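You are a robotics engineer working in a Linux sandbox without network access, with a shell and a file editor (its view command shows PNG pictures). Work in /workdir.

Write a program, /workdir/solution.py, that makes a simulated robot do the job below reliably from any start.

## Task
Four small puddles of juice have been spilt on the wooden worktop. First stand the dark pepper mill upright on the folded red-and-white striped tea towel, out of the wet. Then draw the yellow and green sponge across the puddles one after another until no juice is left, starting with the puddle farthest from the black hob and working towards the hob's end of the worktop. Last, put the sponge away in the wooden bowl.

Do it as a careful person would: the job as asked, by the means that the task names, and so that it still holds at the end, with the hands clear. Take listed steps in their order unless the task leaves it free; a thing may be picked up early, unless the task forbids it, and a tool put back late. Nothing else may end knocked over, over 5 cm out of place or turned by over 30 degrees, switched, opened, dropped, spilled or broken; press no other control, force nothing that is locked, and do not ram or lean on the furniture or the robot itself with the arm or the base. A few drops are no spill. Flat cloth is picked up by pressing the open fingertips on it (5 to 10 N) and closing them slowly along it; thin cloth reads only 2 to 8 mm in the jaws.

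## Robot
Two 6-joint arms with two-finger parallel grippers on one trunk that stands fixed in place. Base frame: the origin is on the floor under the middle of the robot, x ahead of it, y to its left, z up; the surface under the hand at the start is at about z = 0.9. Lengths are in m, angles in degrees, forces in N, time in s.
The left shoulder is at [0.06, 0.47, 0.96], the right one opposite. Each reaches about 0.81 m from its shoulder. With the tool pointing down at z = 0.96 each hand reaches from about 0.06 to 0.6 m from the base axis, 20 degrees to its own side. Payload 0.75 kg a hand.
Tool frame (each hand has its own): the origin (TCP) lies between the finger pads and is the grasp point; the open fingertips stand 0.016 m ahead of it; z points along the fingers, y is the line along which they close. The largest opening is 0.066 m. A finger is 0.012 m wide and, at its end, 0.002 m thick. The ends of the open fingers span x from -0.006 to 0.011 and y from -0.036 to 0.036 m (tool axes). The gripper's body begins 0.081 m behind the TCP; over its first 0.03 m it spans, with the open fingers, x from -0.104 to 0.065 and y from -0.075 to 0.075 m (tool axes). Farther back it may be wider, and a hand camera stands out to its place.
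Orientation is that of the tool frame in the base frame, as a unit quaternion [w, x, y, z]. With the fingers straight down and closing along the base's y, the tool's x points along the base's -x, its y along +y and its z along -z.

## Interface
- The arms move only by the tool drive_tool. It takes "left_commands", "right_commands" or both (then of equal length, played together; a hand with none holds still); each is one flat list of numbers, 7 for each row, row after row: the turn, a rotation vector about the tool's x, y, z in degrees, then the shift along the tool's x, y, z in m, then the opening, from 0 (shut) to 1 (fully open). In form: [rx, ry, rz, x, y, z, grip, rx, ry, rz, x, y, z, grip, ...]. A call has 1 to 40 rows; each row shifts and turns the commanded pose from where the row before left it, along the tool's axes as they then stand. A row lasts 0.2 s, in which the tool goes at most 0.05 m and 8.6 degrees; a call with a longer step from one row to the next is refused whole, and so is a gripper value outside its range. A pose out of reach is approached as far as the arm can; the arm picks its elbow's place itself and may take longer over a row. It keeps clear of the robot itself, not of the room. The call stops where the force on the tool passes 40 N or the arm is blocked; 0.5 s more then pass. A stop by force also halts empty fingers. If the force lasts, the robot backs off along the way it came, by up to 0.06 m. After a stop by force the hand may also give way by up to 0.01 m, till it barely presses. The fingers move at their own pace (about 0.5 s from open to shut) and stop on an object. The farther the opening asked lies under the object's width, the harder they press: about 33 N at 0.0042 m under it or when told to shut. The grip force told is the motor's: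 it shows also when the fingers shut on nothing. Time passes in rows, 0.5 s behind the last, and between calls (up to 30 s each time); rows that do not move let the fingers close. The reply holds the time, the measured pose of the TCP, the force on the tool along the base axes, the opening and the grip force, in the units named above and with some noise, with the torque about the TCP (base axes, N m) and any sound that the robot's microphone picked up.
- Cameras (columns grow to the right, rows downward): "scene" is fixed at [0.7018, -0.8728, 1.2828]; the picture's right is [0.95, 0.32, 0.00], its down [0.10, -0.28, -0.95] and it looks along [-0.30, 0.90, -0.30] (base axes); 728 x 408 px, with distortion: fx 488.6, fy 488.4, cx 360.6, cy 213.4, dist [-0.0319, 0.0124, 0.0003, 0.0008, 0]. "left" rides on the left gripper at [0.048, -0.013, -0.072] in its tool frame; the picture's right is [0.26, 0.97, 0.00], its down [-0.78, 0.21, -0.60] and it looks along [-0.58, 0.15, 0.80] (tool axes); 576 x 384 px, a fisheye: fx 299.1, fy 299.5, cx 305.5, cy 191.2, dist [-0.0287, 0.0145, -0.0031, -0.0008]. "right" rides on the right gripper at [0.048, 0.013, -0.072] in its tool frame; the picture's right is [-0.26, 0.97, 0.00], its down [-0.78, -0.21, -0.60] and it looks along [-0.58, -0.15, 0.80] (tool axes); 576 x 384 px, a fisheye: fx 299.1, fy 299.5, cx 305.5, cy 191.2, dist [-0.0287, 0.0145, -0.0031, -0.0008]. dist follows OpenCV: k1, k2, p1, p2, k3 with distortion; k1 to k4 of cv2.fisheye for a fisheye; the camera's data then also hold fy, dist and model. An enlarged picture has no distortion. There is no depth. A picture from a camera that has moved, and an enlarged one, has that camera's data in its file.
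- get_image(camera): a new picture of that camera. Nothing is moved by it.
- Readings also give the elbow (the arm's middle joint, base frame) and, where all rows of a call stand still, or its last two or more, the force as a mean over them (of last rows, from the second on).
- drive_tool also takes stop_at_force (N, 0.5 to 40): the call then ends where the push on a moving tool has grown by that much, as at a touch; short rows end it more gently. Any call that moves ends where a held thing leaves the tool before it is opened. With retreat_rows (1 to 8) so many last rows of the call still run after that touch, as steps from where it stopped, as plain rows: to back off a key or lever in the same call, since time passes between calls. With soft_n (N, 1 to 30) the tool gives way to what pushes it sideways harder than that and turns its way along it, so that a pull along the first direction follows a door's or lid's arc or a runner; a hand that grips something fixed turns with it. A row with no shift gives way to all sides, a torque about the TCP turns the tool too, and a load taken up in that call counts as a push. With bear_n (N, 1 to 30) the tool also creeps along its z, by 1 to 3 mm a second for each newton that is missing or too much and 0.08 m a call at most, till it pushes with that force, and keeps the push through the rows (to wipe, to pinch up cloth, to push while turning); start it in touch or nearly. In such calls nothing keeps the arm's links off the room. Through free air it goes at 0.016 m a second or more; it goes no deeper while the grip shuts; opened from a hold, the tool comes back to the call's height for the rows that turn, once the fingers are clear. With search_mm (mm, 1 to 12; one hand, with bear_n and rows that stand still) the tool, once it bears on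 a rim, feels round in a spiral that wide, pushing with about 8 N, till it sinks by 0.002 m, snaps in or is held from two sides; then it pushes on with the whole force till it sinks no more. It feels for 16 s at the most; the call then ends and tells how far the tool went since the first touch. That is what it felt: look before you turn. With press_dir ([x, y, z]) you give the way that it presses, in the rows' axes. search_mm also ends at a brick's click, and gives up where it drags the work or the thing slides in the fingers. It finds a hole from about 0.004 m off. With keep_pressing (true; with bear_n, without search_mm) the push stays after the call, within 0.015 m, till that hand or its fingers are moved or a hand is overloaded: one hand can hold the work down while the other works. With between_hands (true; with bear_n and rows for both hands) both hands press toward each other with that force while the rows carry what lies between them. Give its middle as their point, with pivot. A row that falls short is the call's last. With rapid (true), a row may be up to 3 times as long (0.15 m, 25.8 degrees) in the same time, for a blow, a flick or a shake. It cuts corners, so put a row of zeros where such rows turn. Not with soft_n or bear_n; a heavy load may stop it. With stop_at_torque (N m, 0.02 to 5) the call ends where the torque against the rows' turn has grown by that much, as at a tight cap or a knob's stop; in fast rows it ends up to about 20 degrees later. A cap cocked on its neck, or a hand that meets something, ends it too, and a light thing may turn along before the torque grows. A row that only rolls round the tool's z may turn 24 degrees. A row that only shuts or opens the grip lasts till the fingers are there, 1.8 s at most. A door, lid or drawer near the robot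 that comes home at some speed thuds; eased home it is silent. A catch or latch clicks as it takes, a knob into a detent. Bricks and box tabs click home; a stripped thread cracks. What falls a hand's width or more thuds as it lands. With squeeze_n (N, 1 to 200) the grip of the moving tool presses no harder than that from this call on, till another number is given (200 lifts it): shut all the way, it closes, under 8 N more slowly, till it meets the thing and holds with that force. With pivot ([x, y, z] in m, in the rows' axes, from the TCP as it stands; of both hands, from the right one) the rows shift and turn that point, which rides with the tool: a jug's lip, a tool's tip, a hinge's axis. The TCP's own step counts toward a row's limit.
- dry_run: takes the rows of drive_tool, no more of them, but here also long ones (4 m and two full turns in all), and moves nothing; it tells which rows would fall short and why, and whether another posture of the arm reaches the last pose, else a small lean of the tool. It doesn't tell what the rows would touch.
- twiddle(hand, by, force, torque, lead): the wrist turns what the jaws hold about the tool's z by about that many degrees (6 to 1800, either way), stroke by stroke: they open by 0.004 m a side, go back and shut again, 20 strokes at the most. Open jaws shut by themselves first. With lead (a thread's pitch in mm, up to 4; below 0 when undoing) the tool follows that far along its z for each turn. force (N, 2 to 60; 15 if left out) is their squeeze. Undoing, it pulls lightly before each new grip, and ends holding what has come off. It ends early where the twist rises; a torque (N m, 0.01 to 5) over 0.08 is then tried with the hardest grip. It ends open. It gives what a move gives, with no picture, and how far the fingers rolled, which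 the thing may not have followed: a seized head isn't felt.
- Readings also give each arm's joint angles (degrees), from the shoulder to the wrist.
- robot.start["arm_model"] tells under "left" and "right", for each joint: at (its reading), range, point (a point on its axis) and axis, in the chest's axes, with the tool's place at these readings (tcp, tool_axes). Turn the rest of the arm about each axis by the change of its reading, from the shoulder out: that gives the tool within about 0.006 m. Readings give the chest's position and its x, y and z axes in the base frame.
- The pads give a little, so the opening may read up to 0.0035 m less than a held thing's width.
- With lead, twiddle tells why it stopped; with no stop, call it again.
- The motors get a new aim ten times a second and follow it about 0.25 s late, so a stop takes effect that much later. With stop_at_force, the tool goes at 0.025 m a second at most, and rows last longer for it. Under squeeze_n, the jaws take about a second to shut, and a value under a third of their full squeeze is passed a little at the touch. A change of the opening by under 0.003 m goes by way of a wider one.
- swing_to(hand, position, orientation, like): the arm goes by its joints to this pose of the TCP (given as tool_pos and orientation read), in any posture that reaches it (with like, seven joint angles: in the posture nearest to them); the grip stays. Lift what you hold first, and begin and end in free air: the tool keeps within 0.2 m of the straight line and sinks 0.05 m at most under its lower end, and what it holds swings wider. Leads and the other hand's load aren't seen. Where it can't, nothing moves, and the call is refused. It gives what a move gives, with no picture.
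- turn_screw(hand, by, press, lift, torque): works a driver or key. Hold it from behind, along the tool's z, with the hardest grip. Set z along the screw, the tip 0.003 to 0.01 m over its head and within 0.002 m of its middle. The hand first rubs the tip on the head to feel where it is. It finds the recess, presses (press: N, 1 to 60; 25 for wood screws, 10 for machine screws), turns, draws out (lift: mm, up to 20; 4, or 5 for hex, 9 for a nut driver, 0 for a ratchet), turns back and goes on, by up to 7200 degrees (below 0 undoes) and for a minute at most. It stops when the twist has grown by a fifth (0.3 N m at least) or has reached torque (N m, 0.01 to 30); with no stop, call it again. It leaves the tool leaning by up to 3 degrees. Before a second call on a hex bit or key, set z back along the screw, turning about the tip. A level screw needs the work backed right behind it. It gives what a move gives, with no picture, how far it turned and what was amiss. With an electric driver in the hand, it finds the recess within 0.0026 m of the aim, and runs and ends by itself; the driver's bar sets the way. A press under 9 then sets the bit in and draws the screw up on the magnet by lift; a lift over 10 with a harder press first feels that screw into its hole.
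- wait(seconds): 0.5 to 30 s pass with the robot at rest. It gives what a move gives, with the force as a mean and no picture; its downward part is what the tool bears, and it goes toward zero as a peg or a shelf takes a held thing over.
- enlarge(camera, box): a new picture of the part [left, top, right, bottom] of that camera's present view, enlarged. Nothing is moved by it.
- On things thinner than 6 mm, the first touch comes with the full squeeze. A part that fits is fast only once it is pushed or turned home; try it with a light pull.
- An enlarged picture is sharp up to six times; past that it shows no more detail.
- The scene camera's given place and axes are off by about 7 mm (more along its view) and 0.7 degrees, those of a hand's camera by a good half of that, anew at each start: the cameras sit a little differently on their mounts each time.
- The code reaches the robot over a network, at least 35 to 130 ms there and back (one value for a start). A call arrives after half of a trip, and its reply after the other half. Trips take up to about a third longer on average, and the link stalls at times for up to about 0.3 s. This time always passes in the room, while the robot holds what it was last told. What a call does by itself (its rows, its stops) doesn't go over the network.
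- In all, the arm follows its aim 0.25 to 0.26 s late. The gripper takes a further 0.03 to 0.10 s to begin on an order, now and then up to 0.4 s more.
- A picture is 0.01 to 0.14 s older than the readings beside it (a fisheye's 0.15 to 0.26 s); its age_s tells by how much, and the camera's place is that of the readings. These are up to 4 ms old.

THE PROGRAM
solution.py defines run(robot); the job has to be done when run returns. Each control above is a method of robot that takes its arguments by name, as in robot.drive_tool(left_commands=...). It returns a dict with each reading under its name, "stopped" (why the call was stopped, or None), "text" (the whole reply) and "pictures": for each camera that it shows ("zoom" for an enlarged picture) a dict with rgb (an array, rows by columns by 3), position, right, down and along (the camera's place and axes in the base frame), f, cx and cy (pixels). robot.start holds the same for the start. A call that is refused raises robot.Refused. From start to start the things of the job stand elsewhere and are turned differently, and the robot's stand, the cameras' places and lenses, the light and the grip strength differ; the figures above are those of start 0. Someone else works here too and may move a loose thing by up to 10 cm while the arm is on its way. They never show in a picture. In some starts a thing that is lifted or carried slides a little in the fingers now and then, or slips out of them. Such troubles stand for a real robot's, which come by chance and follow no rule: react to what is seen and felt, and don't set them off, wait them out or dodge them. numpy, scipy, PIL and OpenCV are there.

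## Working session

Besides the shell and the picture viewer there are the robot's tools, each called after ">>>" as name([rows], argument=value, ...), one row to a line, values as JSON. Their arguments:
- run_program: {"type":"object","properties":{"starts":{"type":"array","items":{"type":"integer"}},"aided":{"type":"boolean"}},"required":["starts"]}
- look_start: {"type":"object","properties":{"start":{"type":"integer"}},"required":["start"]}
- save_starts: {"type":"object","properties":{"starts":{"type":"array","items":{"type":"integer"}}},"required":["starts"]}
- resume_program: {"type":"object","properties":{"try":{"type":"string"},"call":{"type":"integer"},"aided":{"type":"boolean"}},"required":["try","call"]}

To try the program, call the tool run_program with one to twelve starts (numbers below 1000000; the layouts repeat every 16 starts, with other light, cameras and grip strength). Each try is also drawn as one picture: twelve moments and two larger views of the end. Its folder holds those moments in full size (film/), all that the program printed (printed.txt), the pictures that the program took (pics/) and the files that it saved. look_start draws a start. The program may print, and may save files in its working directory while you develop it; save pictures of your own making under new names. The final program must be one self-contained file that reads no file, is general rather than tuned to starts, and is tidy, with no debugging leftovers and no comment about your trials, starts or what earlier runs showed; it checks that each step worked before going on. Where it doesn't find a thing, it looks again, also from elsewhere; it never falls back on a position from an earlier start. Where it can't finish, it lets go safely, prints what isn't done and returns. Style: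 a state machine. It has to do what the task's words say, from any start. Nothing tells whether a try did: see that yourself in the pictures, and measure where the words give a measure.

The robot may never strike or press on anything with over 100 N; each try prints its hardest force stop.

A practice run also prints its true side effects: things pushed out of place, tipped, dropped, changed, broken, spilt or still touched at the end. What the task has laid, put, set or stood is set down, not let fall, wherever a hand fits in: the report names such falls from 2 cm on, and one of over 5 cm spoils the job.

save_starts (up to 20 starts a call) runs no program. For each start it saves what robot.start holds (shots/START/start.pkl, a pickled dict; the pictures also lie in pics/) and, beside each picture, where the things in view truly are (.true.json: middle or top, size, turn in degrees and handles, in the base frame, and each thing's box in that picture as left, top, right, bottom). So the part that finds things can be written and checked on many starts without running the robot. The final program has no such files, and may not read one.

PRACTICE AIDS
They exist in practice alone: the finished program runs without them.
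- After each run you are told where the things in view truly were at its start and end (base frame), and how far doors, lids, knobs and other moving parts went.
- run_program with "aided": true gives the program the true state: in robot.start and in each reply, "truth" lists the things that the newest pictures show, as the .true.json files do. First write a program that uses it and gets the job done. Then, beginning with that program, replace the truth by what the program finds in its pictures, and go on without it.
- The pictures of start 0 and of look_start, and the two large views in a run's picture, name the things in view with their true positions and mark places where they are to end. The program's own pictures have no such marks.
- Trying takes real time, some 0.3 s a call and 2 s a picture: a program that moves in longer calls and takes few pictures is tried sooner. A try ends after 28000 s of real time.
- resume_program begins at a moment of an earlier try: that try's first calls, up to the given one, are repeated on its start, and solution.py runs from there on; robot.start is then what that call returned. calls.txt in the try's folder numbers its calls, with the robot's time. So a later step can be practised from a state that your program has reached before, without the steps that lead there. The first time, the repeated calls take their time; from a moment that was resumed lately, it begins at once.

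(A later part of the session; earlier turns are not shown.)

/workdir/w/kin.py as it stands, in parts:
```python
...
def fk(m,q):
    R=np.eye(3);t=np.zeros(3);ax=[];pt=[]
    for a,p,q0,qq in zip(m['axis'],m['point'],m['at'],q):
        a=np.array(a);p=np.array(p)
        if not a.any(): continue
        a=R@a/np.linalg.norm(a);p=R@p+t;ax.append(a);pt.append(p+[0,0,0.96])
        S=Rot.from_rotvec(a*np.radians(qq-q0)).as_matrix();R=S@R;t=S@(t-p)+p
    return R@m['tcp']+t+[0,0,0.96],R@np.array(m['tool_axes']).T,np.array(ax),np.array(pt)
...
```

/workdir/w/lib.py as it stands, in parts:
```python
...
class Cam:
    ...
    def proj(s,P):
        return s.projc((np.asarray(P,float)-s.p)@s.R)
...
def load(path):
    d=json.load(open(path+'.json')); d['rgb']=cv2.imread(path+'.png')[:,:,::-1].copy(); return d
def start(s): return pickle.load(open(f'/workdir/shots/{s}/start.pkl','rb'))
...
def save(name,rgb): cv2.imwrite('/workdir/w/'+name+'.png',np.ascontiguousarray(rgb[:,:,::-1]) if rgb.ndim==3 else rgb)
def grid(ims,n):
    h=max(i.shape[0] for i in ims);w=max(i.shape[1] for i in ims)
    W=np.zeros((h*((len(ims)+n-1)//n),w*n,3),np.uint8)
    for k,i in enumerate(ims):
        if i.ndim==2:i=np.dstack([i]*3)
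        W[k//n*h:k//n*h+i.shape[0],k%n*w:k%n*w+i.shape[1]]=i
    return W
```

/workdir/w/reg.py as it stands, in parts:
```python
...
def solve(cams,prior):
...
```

```bash
cd /workdir/w; cat > fr.py <<'EOF'
from lib import *
from kin import q2R,fk
def ik(m,q,p,R):
    q=np.array(q,float)
    for _ in range(30):
        tp,tR,ax,pt=fk(m,q);e=np.r_[p-tp,Rot.from_matrix(R@tR.T).as_rotvec()]
        J=np.vstack([np.cross(ax,tp-pt).T,ax.T]);d=np.degrees(np.linalg.solve(J.T@J+1e-7*np.eye(6),J.T@e))
        q[[0,1,3,4,5,6]]+=np.clip(d,-5,5)
        if abs(d).max()<1e-3:break
    return q
if __name__=='__main__':
  for s in (8,9):
    D=pickle.load(open(f'../runs/004_start{s}/log.pkl','rb'));L=D['log'];m=D['start']['arm_model']['right']
    prev=None;rows=[]
    for k,e in enumerate(L[1:]):
        st=e['st'];q=np.array(st['right_joint angles'])
        if st['stopped']: break
        qc=ik(m,q,*e['goal']);tp,tR,ax,pt=fk(m,q);J=np.vstack([np.cross(ax,tp-pt).T,ax.T])
        tau=J.T@np.r_[st['right_wrist_force'],st['right_wrist_torque']]
        ix=[0,1,3,4,5,6]
        if prev is not None: rows.append((k,e['tag'],q[ix],(q-prev)[ix],(q-qc)[ix],tau))
        prev=q
    print('start',s)
    for j in range(6):
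        for sg in (1,-1):
            for name,sel in (('near',lambda r:r[2][1]<12),('mid',lambda r:12<=r[2][1]<35),('far',lambda r:r[2][1]>=35)):
                A=np.array([(r[4][j],r[5][j]) for r in rows if sg*r[3][j]>0.6 and sel(r)])
                if len(A)>1 and (j in(1,2,4) or name=='mid'): print(' j',j+1,'+-'[sg<0],name,len(A),'lag',A[:,0].mean().round(2),A[:,0].std().round(2),'tau',A[:,1].mean().round(2),A[:,1].std().round(2))
    if s==9:
      for r in rows[105:140]: print(r[0],r[1],r[2][[1,2,4]],r[4][[1,2,4]].round(1),r[5][[1,2,4]].round(1),np.linalg.norm(L[r[0]+1]['st']['right_wrist_force']).round(),np.round(L[r[0]+1]['st']['right_tool_pos'][2]-L[r[0]+1]['goal'][0][2],3))
EOF
python3 fr.py
cd ..; cat > solution.py <<'EOF'
import numpy as np
def run(robot):
    robot.enlarge(camera='scene',box=[170,30,370,170])
    robot.drive_tool(right_commands=[0,0,0,0,0,0,0.0]*4)
    robot.get_image(camera='right')
    robot.drive_tool(right_commands=[0,0,0,0,0,0,0.5]*4)
    robot.get_image(camera='right')
    robot.drive_tool(right_commands=[0,0,15,0,0,0,1]*6)
    robot.enlarge(camera='scene',box=[170,30,370,170])
EOF
```

```text
start 8
 j 1 + mid 2 lag -0.1 0.0 tau -0.22 0.02
 j 2 + near 7 lag -0.47 0.07 tau -0.96 1.87
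 j 2 + mid 6 lag -0.27 0.09 tau -0.11 2.13
 j 2 + far 5 lag -0.13 0.12 tau 1.4 1.22
 j 2 - near 3 lag 1.23 0.08 tau -0.27 0.12
 j 2 - mid 4 lag 2.0 0.15 tau 0.29 0.29
 j 2 - far 3 lag 0.38 2.86 tau -0.22 0.66
 j 3 + near 11 lag -0.64 0.09 tau -3.68 0.81
 j 3 + mid 11 lag -0.66 0.06 tau -4.33 0.77
 j 3 + far 12 lag 0.23 3.86 tau -4.36 0.66
 j 3 - near 7 lag 0.6 0.04 tau 4.44 0.75
 j 3 - mid 9 lag 0.6 0.15 tau 5.01 0.62
 j 3 - far 10 lag 0.2 0.26 tau 5.35 1.59
 j 5 + near 7 lag 0.05 0.1 tau 1.28 0.61
 j 5 + mid 11 lag -0.04 0.14 tau 2.4 0.68
 j 5 + far 11 lag 0.19 0.17 tau 3.49 0.68
 j 5 - near 10 lag 0.67 0.15 tau -1.25 0.59
 j 5 - mid 13 lag 0.58 0.06 tau -2.3 0.73
 j 5 - far 12 lag 0.15 2.04 tau -2.63 1.08
start 9
 j 1 + mid 6 lag 0.03 0.14 tau -0.61 1.03
 j 1 - mid 10 lag -0.0 0.12 tau 0.35 0.6
 j 2 + near 18 lag -1.11 0.41 tau -0.02 1.58
 j 2 + mid 16 lag -1.1 0.68 tau 0.29 1.72
 j 2 + far 9 lag -3.21 3.85 tau 1.49 0.48
 j 2 - near 17 lag 0.5 0.38 tau 0.66 1.25
 j 2 - mid 7 lag 1.45 0.67 tau 1.07 1.43
 j 2 - far 9 lag 0.02 2.03 tau 0.03 0.53
 j 3 + near 28 lag 0.83 1.08 tau -3.26 0.71
 j 3 + mid 15 lag -0.1 1.17 tau -3.63 0.7
 j 3 + far 23 lag 4.55 6.04 tau -3.9 0.72
 j 3 - near 18 lag 2.0 1.17 tau 3.95 0.81
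 j 3 - mid 20 lag 2.01 1.69 tau 4.39 0.66
 j 3 - far 19 lag 5.07 5.73 tau 4.24 1.23
 j 4 + mid 8 lag 0.03 0.35 tau -0.0 0.18
 j 4 - mid 5 lag 0.32 0.94 tau -0.01 0.32
 j 5 + near 20 lag -1.19 0.77 tau 0.86 1.62
 j 5 + mid 20 lag -0.75 1.06 tau 1.67 1.97
 j 5 + far 22 lag -2.98 3.75 tau 2.79 1.0
 j 5 - near 23 lag -0.5 0.78 tau -0.84 1.5
 j 5 - mid 17 lag 0.2 0.78 tau -1.16 1.8
 j 5 - far 24 lag -2.36 3.39 tau -3.05 1.3
 j 6 + mid 7 lag 0.01 1.24 tau 0.0 0.04
 j 6 - mid 8 lag -0.33 0.38 tau -0.01 0.01
106 D0.735 [57.9 18.6 54. ] [-10.  10. -10.] [0.8 2.1 2.7] 20.0 -0.011
107 z [57.3 27.7 47.5] [-4.3 14.4 -7.6] [-0.8 -4.3 -4.7] 35.0 -0.037
108 z [56.  33.8 42.7] [-1.   7.6 -4.1] [-0.6 -4.8 -4.7] 37.0 -0.035
109 z [55.7 35.9 40.7] [-0.7  6.5 -3.6] [-0.  -3.6 -3.5] 29.0 -0.033
110 z [55.6 36.  40.9] [-1.1  8.1 -4.6] [ 3.3  0.6 -0.9] 11.0 -0.038
111 z [55.6 34.9 42.1] [-1.4  8.7 -4.7] [4.8 3.4 1.3] 8.0 -0.036
112 z [55.5 33.1 43.4] [-2.1  8.8 -4.8] [ 2.3  0.7 -0.3] 6.0 -0.031
113 z [55.4 32.6 44.1] [-2.9 10.7 -5.8] [3.8 2.5 0.8] 6.0 -0.032
114 z [55.3 29.9 46.4] [ -8.5  21.  -11. ] [3.8 3.8 2.3] 14.0 -0.025
115 z [55.1 25.5 49.5] [-6.3 12.5 -7.4] [1.3 3.7 4. ] 28.0 -0.008
116 z [56.8 20.4 53. ] [-10.  10. -10.] [0.9 2.5 3.1] 23.0 -0.009
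117 z [57.2 23.3 51.1] [-5.6 10.8 -8.3] [-0.6 -2.6 -3.1] 23.0 -0.026
118 z [57.3 24.8 49.9] [-5.6 16.4 -8.9] [-0.7 -3.3 -3.9] 29.0 -0.031
119 z [57.4 26.  49. ] [-1.6 10.  -4.5] [-1.  -3.9 -4.3] 32.0 -0.033
120 z [57.2 27.6 47.6] [-5.9 17.2 -9. ] [-0.6 -4.2 -4.7] 36.0 -0.035
121 z [56.4 31.4 44.7] [-1.9  9.5 -5.2] [-0.  -4.3 -4.7] 37.0 -0.036
122 z [56.2 33.7 42.7] [-0.8  7.5 -4.1] [-0.6 -4.8 -4.7] 37.0 -0.036
123 a [55.9 34.1 42.5] [-1.1  7.9 -4.3] [-0.5 -4.8 -4.7] 37.0 -0.037
124 a [55.9 34.2 42.4] [-1.1  8.  -4.4] [-0.5 -4.8 -4.7] 37.0 -0.036
125 a [55.8 34.3 42.5] [-1.2  8.1 -4.3] [5.7 4.1 1.7] 10.0 -0.036
126 a [55.6 34.6 42.2] [-1.4  8.4 -4.6] [-0.3 -4.6 -4.6] 37.0 -0.036
127 a [55.6 34.7 42.2] [-1.4  8.5 -4.6] [4.4 2.7 0.8] 7.0 -0.036
128 a [55.6 34.7 42.2] [-1.4  8.5 -4.6] [ 3.1  1.1 -0.3] 8.0 -0.035
129 a [55.5 34.7 42.2] [-1.5  8.5 -4.6] [ 3.2  1.2 -0.3] 8.0 -0.035
130 a [55.5 34.7 42.2] [-1.5  8.5 -4.6] [4.4 2.6 0.7] 6.0 -0.035
131 a [55.5 34.6 42.2] [-1.5  8.4 -4.6] [ 3.   1.  -0.3] 8.0 -0.034
132 a [55.5 34.6 42.2] [-1.5  8.4 -4.6] [3.4 2.  0.5] 5.0 -0.034
133 r [51.7 41.9 38.7] [ 0.1  5.2 -3.1] [-0.5 -5.1 -4.3] 34.0 -0.035
134 r [48.4 47.9 36. ] [ 0.6  3.9 -2.3] [ 0.1 -4.5 -3.6] 30.0 -0.033
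135 r [45.4 53.4 33.5] [ 0.8  3.5 -2.1] [ 0.5 -4.5 -3.4] 28.0 -0.032
136 r [40.1 62.7 29.3] [ 0.9  2.9 -1.8] [ 0.2 -4.6 -3. ] 25.0 -0.029
137 r [40.1 59.2 30.9] [-1.6  4.1 -2.3] [1.  4.8 3. ] 23.0 -0.006
138 r [42.7 54.6 32.9] [-1.9  4.7 -2.7] [1.6 5.1 3.2] 24.0 -0.007
139 r [45.5 49.5 35.2] [-2.3  5.5 -3.1] [1.9 5.5 3.7] 27.0 -0.008
140 r [52.9 35.8 41.6] [-4.1  9.6 -5.2] [1.7 4.6 3.8] 28.0 -0.009
```

>>> run_program(starts=[14], aided=true)

```text
start 14: the program ran to its end; ended at 6 s after 7 calls; force stops 0; side effects: none; picture: runs/005_start14/film.png
truly, at the start (base frame, m): pepper mill middle [0.582, 0.122, 0.937], turned -40.0 degrees; folded tea towel middle [0.369, 0.316, 0.908], turned -127.0 degrees; sponge middle [0.592, -0.08, 0.916]; wooden bowl middle [0.576, -0.303, 0.931], turned -13.0 degrees; head of the pepper mill middle [0.582, 0.122, 1.004], turned to 0.0 degrees (shut 0.0, open 360.0); top of the pepper mill middle [0.582, 0.122, 0.972], turned -40.0 degrees
truly, at the end (base frame, m): pepper mill middle [0.582, 0.122, 0.937], turned -40.0 degrees; folded tea towel middle [0.369, 0.316, 0.908], turned -127.0 degrees; sponge middle [0.592, -0.08, 0.916]; wooden bowl middle [0.576, -0.303, 0.931], turned -13.0 degrees; head of the pepper mill middle [0.582, 0.122, 1.004], turned to 0.0 degrees (shut 0.0, open 360.0); top of the pepper mill middle [0.582, 0.122, 0.972], turned -40.0 degrees
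truly, parts that move: head of the pepper mill turns from 0 (shut) to 360 (open) degrees: 0 at the start, 0 to 0 on the way, 0 at the end
```

```bash
cd /workdir/w; ls ../runs/005_start14/pics; python3 -c "
from lib import *
import glob
f=sorted(glob.glob('../runs/005_start14/pics/*.png'))
print(f)
ims=[]
for n in f[3:]:
    d=load(n[:-4]);ims.append(d['rgb'] if 'zoom' not in n else (255*(d['rgb']/255.)**0.6).astype(np.uint8))
save('a',grid([ims[0],ims[3],ims[1],ims[2]],2))"
```

```text
000_left.json
000_left.png
000_right.json
000_right.png
000_scene.json
000_scene.png
001_zoom.json
001_zoom.png
003_right.json
003_right.png
005_right.json
005_right.png
008_zoom.json
008_zoom.png
['../runs/005_start14/pics/000_left.png', '../runs/005_start14/pics/000_right.png', '../runs/005_start14/pics/000_scene.png', '../runs/005_start14/pics/001_zoom.png', '../runs/005_start14/pics/003_right.png', '../runs/005_start14/pics/005_right.png', '../runs/005_start14/pics/008_zoom.png']
```

View /workdir/w/a.png

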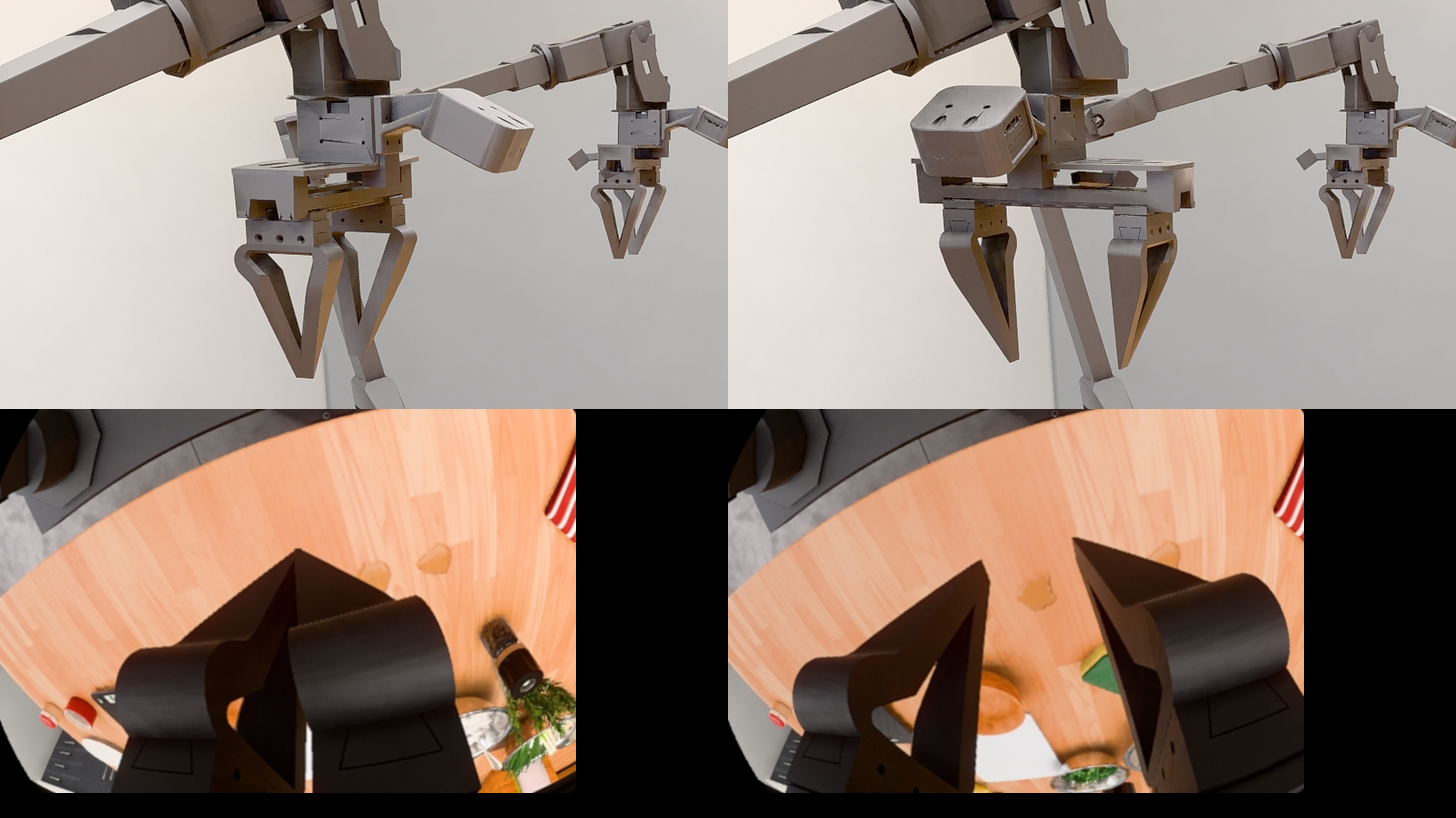

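```bash
cd /workdir; cat > solution.py <<'EOF'
import numpy as np, pickle
from scipy.spatial.transform import Rotation as Rot
def q2R(q): return Rot.from_quat([q[1],q[2],q[3],q[0]]).as_matrix()
def toolR(head,tilt):
    return (Rot.from_euler('z',head,degrees=True)*Rot.from_euler('y',180-tilt,degrees=True)).as_matrix()
def rows(p0,R0,p1,R1,g,n):
    rv=Rot.from_matrix(R0.T@R1).as_rotvec(degrees=True)
    out=[];R=R0
    for i in range(n):
        out+=list(rv/n)+list(R.T@(p1-p0)/n)+[g]
        R=R@Rot.from_rotvec(rv/n,degrees=True).as_matrix()
    return [float(x) for x in out]
def run(robot):
    log=[];cmd={};S={'left':1,'right':-1}
    def pol(h,D,a,z,t,da=0):
        s=S[h];return np.array([0.06+D*np.cos(np.radians(a)),s*(0.47-D*np.sin(np.radians(a))),z]),toolR(-s*(a+da),t)
    rg=np.random.default_rng(1)
    for h in S:
        p,R=pol(h,0.3,10,1.15,10);x,y,z,w=Rot.from_matrix(R).as_quat()
        st=robot.swing_to(hand=h,position=[float(v) for v in p],orientation=[float(v) for v in (w,x,y,z)]);cmd[h]=(p,R)
        print(h,p.round(4),st[h+'_tool_pos'],st['stopped'],st['text'][:60])
    for h in S:
        n=0
        while n<36:
            p,R=pol(h,rg.uniform(0.35,0.72),rg.uniform(50,65),rg.uniform(1.0,1.08),rg.uniform(20,55),rg.uniform(-35,25))
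            if np.linalg.norm(p-0.2*R[:,2]-[0.06,S[h]*0.47,0.96])>0.585 or p[0]>0.47: continue
            n+=1
            k=int(max(np.linalg.norm(p-cmd[h][0])/0.02,Rot.from_matrix(R.T@cmd[h][1]).magnitude()*57/6))+1
            st=robot.drive_tool(**{h+'_commands':rows(*cmd[h],p,R,1.0,k)})
            cmd[h]=(p,R)
            log.append(dict(h=h,st={k:v for k,v in st.items() if k not in('pictures','truth')},goal=(p,R)))
            if st['stopped']: cmd[h]=(np.array(st[h+'_tool_pos']),q2R(st[h+'_orientation'])); print(st['stopped'][:40])
        p,R=pol(h,0.3,10,1.15,10)
        st=robot.drive_tool(**{h+'_commands':rows(*cmd[h],p,R,1.0,25)})
    pickle.dump(dict(start={k:v for k,v in robot.start.items() if k!='pictures'},log=log),open('log.pkl','wb'))
EOF
```

```text
(no output)
```

>>> run_program(starts=[19,24,25,30,31], aided=true)

```text
start 19: the program ran to its end; ended at 165 s after 76 calls; force stops 0; side effects: none; picture: runs/006_start19/film.png
truly, at the start (base frame, m): pepper mill middle [0.582, 0.122, 0.937], turned -40.0 degrees; folded tea towel middle [0.386, 0.285, 0.908], turned -151.0 degrees; sponge middle [0.581, -0.177, 0.916]; wooden bowl middle [0.566, -0.352, 0.931], turned -99.0 degrees
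truly, at the end (base frame, m): pepper mill middle [0.582, 0.122, 0.937], turned -40.0 degrees; folded tea towel middle [0.386, 0.285, 0.908], turned -151.0 degrees; sponge middle [0.581, -0.177, 0.916]; wooden bowl middle [0.566, -0.352, 0.931], turned -99.0 degrees; kitchen scale tare button middle [0.534, -0.675, 0.919], slid to -0.0 (shut 0.0, open 0.002); tied bunch of rosemary middle [0.659, 0.173, 1.055], turned -89.0 degrees; head of the pepper mill middle [0.582, 0.122, 1.004], turned to 0.0 degrees (shut 0.0, open 360.0); kitchen scale middle [0.62, -0.62, 0.909], turned -90.0 degrees; top of the pepper mill middle [0.582, 0.122, 0.972], turned -40.0 degrees
truly, parts that move: head of the pepper mill turns from 0 (shut) to 360 (open) degrees: 0 at the start, 0 to 0 on the way, 0 at the end; kitchen scale tare button slides from 0 (shut) to 2 (open) mm: -0 at the start, -0 to -0 on the way, -0 at the end
left [0.3554 0.4179 1.15  ] [0.352, 0.4197, 1.1454] None t: 1.0
left_tool_pos: [0.352, 0.4197, 1.1454]
left_orientati
right [ 0.3554 -0.4179  1.15  ] [0.3591, -0.416, 1.1423] None t: 2.5
left_tool_pos: [0.3531, 0.418, 1.1458]
left_orientati

start 24: the program ran to its end; ended at 164 s after 76 calls; force stops 0; side effects: none; picture: runs/006_start24/film.png
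truly, at the start (base frame, m): pepper mill middle [0.582, 0.122, 0.937], turned -40.0 degrees; folded tea towel middle [0.401, 0.2, 0.908], turned 118.0 degrees; sponge middle [0.622, -0.183, 0.916]; wooden bowl middle [0.575, -0.37, 0.931], turned -173.0 degrees
truly, at the end (base frame, m): pepper mill middle [0.582, 0.122, 0.937], turned -40.0 degrees; folded tea towel middle [0.401, 0.2, 0.908], turned 118.0 degrees; sponge middle [0.622, -0.183, 0.916]; wooden bowl middle [0.575, -0.37, 0.931], turned -173.0 degrees; kitchen scale tare button middle [0.534, -0.675, 0.919], slid to -0.0 (shut 0.0, open 0.002); tied bunch of rosemary middle [0.659, 0.173, 1.055], turned -89.0 degrees; head of the pepper mill middle [0.582, 0.122, 1.004], turned to 0.0 degrees (shut 0.0, open 360.0); kitchen scale middle [0.62, -0.62, 0.909], turned -90.0 degrees
truly, parts that move: head of the pepper mill turns from 0 (shut) to 360 (open) degrees: 0 at the start, 0 to 0 on the way, 0 at the end; kitchen scale tare button slides from 0 (shut) to 2 (open) mm: -0 at the start, -0 to -0 on the way, -0 at the end
left [0.3554 0.4179 1.15  ] [0.3572, 0.4197, 1.1429] None t: 1.6
left_tool_pos: [0.3572, 0.4197, 1.1429]
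left_orientat
right [ 0.3554 -0.4179  1.15  ] [0.3592, -0.4163, 1.143] None t: 3.1
left_tool_pos: [0.3572, 0.4182, 1.143]
left_orientati

start 25: the program ran to its end; ended at 170 s after 76 calls; force stops 0; side effects: none; picture: runs/006_start25/film.png
truly, at the start (base frame, m): pepper mill middle [0.582, 0.122, 0.937], turned -40.0 degrees; folded tea towel middle [0.409, 0.296, 0.908], turned 23.0 degrees; sponge middle [0.563, -0.11, 0.916]; wooden bowl middle [0.471, -0.399, 0.931], turned -3.0 degrees; head of the pepper mill middle [0.582, 0.122, 1.004], turned to 0.0 degrees (shut 0.0, open 360.0)
truly, at the end (base frame, m): pepper mill middle [0.582, 0.122, 0.937], turned -40.0 degrees; folded tea towel middle [0.409, 0.296, 0.908], turned 23.0 degrees; sponge middle [0.563, -0.11, 0.916]; wooden bowl middle [0.471, -0.399, 0.931], turned -3.0 degrees; kitchen scale tare button middle [0.534, -0.675, 0.919], slid to -0.0 (shut 0.0, open 0.002); tied bunch of rosemary middle [0.659, 0.173, 1.055], turned -89.0 degrees; head of the pepper mill middle [0.582, 0.122, 1.004], turned to 0.0 degrees (shut 0.0, open 360.0); kitchen scale middle [0.62, -0.62, 0.909], turned -90.0 degrees
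truly, parts that move: head of the pepper mill turns from 0 (shut) to 360 (open) degrees: 0 at the start, 0 to 0 on the way, 0 at the end; kitchen scale tare button slides from 0 (shut) to 2 (open) mm: -0 at the start, -0 to -0 on the way, -0 at the end
left [0.3554 0.4179 1.15  ] [0.3526, 0.4204, 1.1457] None t: 1.1
left_tool_pos: [0.3526, 0.4204, 1.1457]
left_orientat
right [ 0.3554 -0.4179  1.15  ] [0.3594, -0.4164, 1.1429] None t: 2.9
left_tool_pos: [0.3533, 0.4196, 1.1462]
left_orientat

start 30: the program ran to its end; ended at 166 s after 76 calls; force stops 0; side effects: none; picture: runs/006_start30/film.png
truly, at the start (base frame, m): pepper mill middle [0.582, 0.122, 0.937], turned -40.0 degrees; folded tea towel middle [0.369, 0.316, 0.908], turned -127.0 degrees; sponge middle [0.592, -0.08, 0.916]; wooden bowl middle [0.576, -0.303, 0.931], turned -13.0 degrees; head of the pepper mill middle [0.582, 0.122, 1.004], turned to 0.0 degrees (shut 0.0, open 360.0)
truly, at the end (base frame, m): pepper mill middle [0.582, 0.122, 0.937], turned -40.0 degrees; folded tea towel middle [0.369, 0.316, 0.908], turned -127.0 degrees; sponge middle [0.592, -0.08, 0.916]; wooden bowl middle [0.576, -0.303, 0.931], turned -13.0 degrees; kitchen scale tare button middle [0.534, -0.675, 0.919], slid to -0.0 (shut 0.0, open 0.002); tied bunch of rosemary middle [0.659, 0.173, 1.055], turned -89.0 degrees; head of the pepper mill middle [0.582, 0.122, 1.004], turned to 0.0 degrees (shut 0.0, open 360.0); kitchen scale middle [0.62, -0.62, 0.909], turned -90.0 degrees
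truly, parts that move: head of the pepper mill turns from 0 (shut) to 360 (open) degrees: 0 at the start, 0 to 0 on the way, 0 at the end; kitchen scale tare button slides from 0 (shut) to 2 (open) mm: -0 at the start, -0 to -0 on the way, -0 at the end
left [0.3554 0.4179 1.15  ] [0.3598, 0.4189, 1.1414] None t: 1.7
left_tool_pos: [0.3598, 0.4189, 1.1414]
left_orientat
right [ 0.3554 -0.4179  1.15  ] [0.3596, -0.4156, 1.1424] None t: 3.5
left_tool_pos: [0.3596, 0.4181, 1.1413]
left_orientat

start 31: the program ran to its end; ended at 164 s after 76 calls; force stops 0; side effects: none; picture: runs/006_start31/film.png
truly, at the start (base frame, m): pepper mill middle [0.582, 0.122, 0.937], turned -40.0 degrees; folded tea towel middle [0.395, 0.262, 0.908], turned 123.0 degrees; sponge middle [0.571, -0.17, 0.916]; wooden bowl middle [0.485, -0.428, 0.931], turned 175.0 degrees; head of the pepper mill middle [0.582, 0.122, 1.004], turned to 0.0 degrees (shut 0.0, open 360.0)
truly, at the end (base frame, m): pepper mill middle [0.582, 0.122, 0.937], turned -40.0 degrees; folded tea towel middle [0.395, 0.262, 0.908], turned 123.0 degrees; sponge middle [0.571, -0.17, 0.916]; wooden bowl middle [0.485, -0.428, 0.931], turned 175.0 degrees; kitchen scale tare button middle [0.534, -0.675, 0.919], slid to -0.0 (shut 0.0, open 0.002); tied bunch of rosemary middle [0.659, 0.173, 1.055], turned -89.0 degrees; head of the pepper mill middle [0.582, 0.122, 1.004], turned to 0.0 degrees (shut 0.0, open 360.0); kitchen scale middle [0.62, -0.62, 0.909], turned -90.0 degrees
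truly, parts that move: head of the pepper mill turns from 0 (shut) to 360 (open) degrees: 0 at the start, 0 to 0 on the way, 0 at the end; kitchen scale tare button slides from 0 (shut) to 2 (open) mm: -0 at the start, -0 to -0 on the way, -0 at the end
left [0.3554 0.4179 1.15  ] [0.3522, 0.4205, 1.1459] None t: 1.0
left_tool_pos: [0.3522, 0.4205, 1.1459]
left_orientat
right [ 0.3554 -0.4179  1.15  ] [0.3594, -0.4163, 1.1427] None t: 2.6
left_tool_pos: [0.3531, 0.4186, 1.1459]
left_orientat
```

```bash
cd /workdir/w; cat > fr2.py <<'EOF'
from lib import *
from kin import q2R,fk
import sys
L1,L2,L3=0.3058,0.300,0.2
def unit(v): return v/np.linalg.norm(v)
def posture(S,p,R):
    z=R[:,2];W=p-L3*z;d=W-S;yaw=np.arctan2(d[1],d[0]);r=np.hypot(*d[:2]);dist=min(np.linalg.norm(d),L1+L2-1e-6)
    out=np.array([np.cos(yaw),np.sin(yaw),0]);n=np.array([-out[1],out[0],0]);up=np.array([0,0,1.])
    rise=np.arctan2(d[2],r)+np.arccos((L1**2+dist**2-L2**2)/(2*L1*dist))
    bend=np.arccos((dist**2-L1**2-L2**2)/(2*L1*L2))
    E=S+L1*(np.cos(rise)*out+np.sin(rise)*up);f=unit(W-E);a5=unit(np.cross(f,z))
    ang=lambda a,b,ax:np.arctan2(np.cross(a,b)@ax,a@b)
    q=np.array([yaw,np.pi/2-rise,bend,ang(n,a5,f),np.arccos(f@z),ang(a5,R[:,1],z)])
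    return q,np.array([up,n,n,f,a5,z]),np.array([S,S,E,W,W,W])
if __name__=='__main__':
  for s in (19,24,25,30,31):
    D=pickle.load(open(f'../runs/006_start{s}/log.pkl','rb'))
    for h in ('left','right'):
        L=[e for e in D['log'] if e['h']==h];S=np.array([0.06,0.47 if h=='left' else -0.47,0.96])
        A=[]
        for e0,e in zip(L,L[1:]):
            qc,ax,pt=posture(S,*e['goal']);p=np.array(e['st'][h+'_tool_pos']);R=q2R(e['st'][h+'_orientation']);q,_,_=posture(S,p,R)
            (p0,R0),(p1,R1)=e0['goal'],e['goal']
            qb=posture(S,p1+0.25*(p0-p1),R1@Rot.from_rotvec(0.25*Rot.from_matrix(R1.T@R0).as_rotvec()).as_matrix())[0]
            rE=np.hypot(*(pt[2]-S)[:2])*np.sign(qc[1]);rW=np.hypot(*(pt[3]-S)[:2]);rT=(p-S)@np.cross(ax[1],ax[0])
            A.append(np.r_[np.degrees(q-qc),np.degrees(qc-qb),rE,rW,rT,np.linalg.norm(e['st'][h+'_wrist_force']),np.degrees(qc[2])])
        A=np.array(A);txt=''
        for j in range(6):
            a=A[abs(A[:,6+j])>(0.5 if j!=1 else 0.8)];sg=np.sign(a[:,6+j]);load=(0.5*a[:,12]+0.5*a[:,13]+0.3*a[:,14])
            X=np.stack([sg*0+1,-sg]+([load-0.4,-sg*(load-0.4)] if j==1 else []),1);c=np.linalg.lstsq(X,a[:,j],rcond=None)[0]
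            txt+=f' | {c.round(2)} {(X@c-a[:,j]).std():.2f}'
        print(s,h[0],txt,'Fmax',A[:,15].max().round(),'at',A[A[:,15].argmax(),16].round())
EOF
python3 fr2.py
```

```text
19 l  | [0.09 0.18] 0.13 | [1.16 1.08 1.93 2.17] 0.27 | [0.52 0.72] 0.32 | [-0.43  0.48] 0.49 | [0.05 0.3 ] 0.29 | [0.51 0.41] 0.51 Fmax 32.0 at 31.0
19 r  | [-0.12  0.2 ] 0.15 | [1.18 1.13 2.35 1.71] 0.20 | [0.56 0.54] 0.28 | [0.03 0.4 ] 0.41 | [-0.01  0.3 ] 0.24 | [-0.13  0.34] 0.44 Fmax 25.0 at 37.0
24 l  | [0.08 0.21] 0.17 | [1.17 1.05 2.14 1.87] 0.30 | [0.42 0.54] 0.37 | [-0.33  0.42] 0.38 | [0.09 0.38] 0.37 | [0.35 0.35] 0.39 Fmax 27.0 at 31.0
24 r  | [-0.16  0.27] 0.20 | [1.12 1.07 1.74 1.93] 0.20 | [0.6  0.67] 0.37 | [-0.01  0.55] 0.60 | [0.02 0.42] 0.30 | [-0.1   0.44] 0.58 Fmax 28.0 at 37.0
25 l  | [0.06 0.22] 0.12 | [1.14 1.   1.8  2.32] 0.29 | [0.55 0.62] 0.45 | [-0.4   0.38] 0.40 | [0.04 0.41] 0.35 | [0.45 0.36] 0.39 Fmax 29.0 at 31.0
25 r  | [-0.11  0.22] 0.18 | [1.15 1.   1.92 1.41] 0.23 | [0.5  0.53] 0.31 | [0.08 0.53] 0.42 | [0.04 0.34] 0.34 | [-0.2   0.47] 0.38 Fmax 25.0 at 37.0
30 l  | [0.08 0.21] 0.17 | [1.17 1.14 1.6  2.15] 0.35 | [0.58 0.64] 0.49 | [-0.41  0.37] 0.45 | [0.03 0.35] 0.34 | [0.44 0.31] 0.54 Fmax 29.0 at 31.0
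30 r  | [-0.1   0.32] 0.23 | [1.09 1.09 2.04 1.45] 0.28 | [0.58 0.61] 0.32 | [0.05 0.52] 0.49 | [0.06 0.42] 0.30 | [-0.19  0.47] 0.50 Fmax 28.0 at 37.0
31 l  | [0.05 0.18] 0.19 | [1.15 1.02 2.43 2.02] 0.31 | [0.44 0.57] 0.50 | [-0.45  0.4 ] 0.47 | [0.1  0.35] 0.34 | [0.44 0.27] 0.46 Fmax 29.0 at 31.0
31 r  | [-0.13  0.27] 0.21 | [1.1  1.09 1.76 1.13] 0.26 | [0.61 0.72] 0.40 | [0.02 0.51] 0.46 | [-0.03  0.37] 0.28 | [-0.17  0.45] 0.47 Fmax 29.0 at 37.0
```

```bash
cd /workdir/w; cat > tips.py <<'EOF'
from lib import *
from kin import q2R
ims=[];out={'left':[],'right':[]}
for s in range(16):
    d=start(s)
    for h in ('left','right'):
        c=Cam(d['pictures'][h]);p=np.array(d[h+'_tool_pos']);R=q2R(d[h+'_orientation'])
        if s<3: print(h,(R.T@(c.p-p)).round(4),c.f,c.c)
        for sg in (-1,1):
            P=np.array([[x,sg*y,0.016] for x in (0.006,-0.006) for y in (0.034,0.036)])
            uv=c.proj(P@R.T+p);u,v=uv[0].round().astype(int)
            im=cv2.resize(c.rgb[v-35:v+45,u-40:u+40],None,fx=2.5,fy=2.5,interpolation=cv2.INTER_CUBIC)
            for q in uv: cv2.circle(im,tuple(((q-[u-40,v-35]+.5)*2.5).astype(int).tolist()),2,(0,255,0),-1)
            if s<6: ims.append(im)
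save('a',grid(ims,8))
EOF
python3 tips.py
```

```text
left [ 0.0484 -0.0128 -0.0722] [299.1 299.5] [305.5 191.2]
right [ 0.0477  0.0136 -0.0721] [299.1 299.5] [305.5 191.2]
left [ 0.0483 -0.0128 -0.0722] [299.1 299.5] [305.5 191.2]
right [ 0.0487  0.0141 -0.0721] [299.1 299.5] [305.5 191.2]
left [ 0.048  -0.0128 -0.072 ] [299.1 299.5] [305.5 191.2]
right [ 0.0477  0.0137 -0.0718] [299.1 299.5] [305.5 191.2]
```

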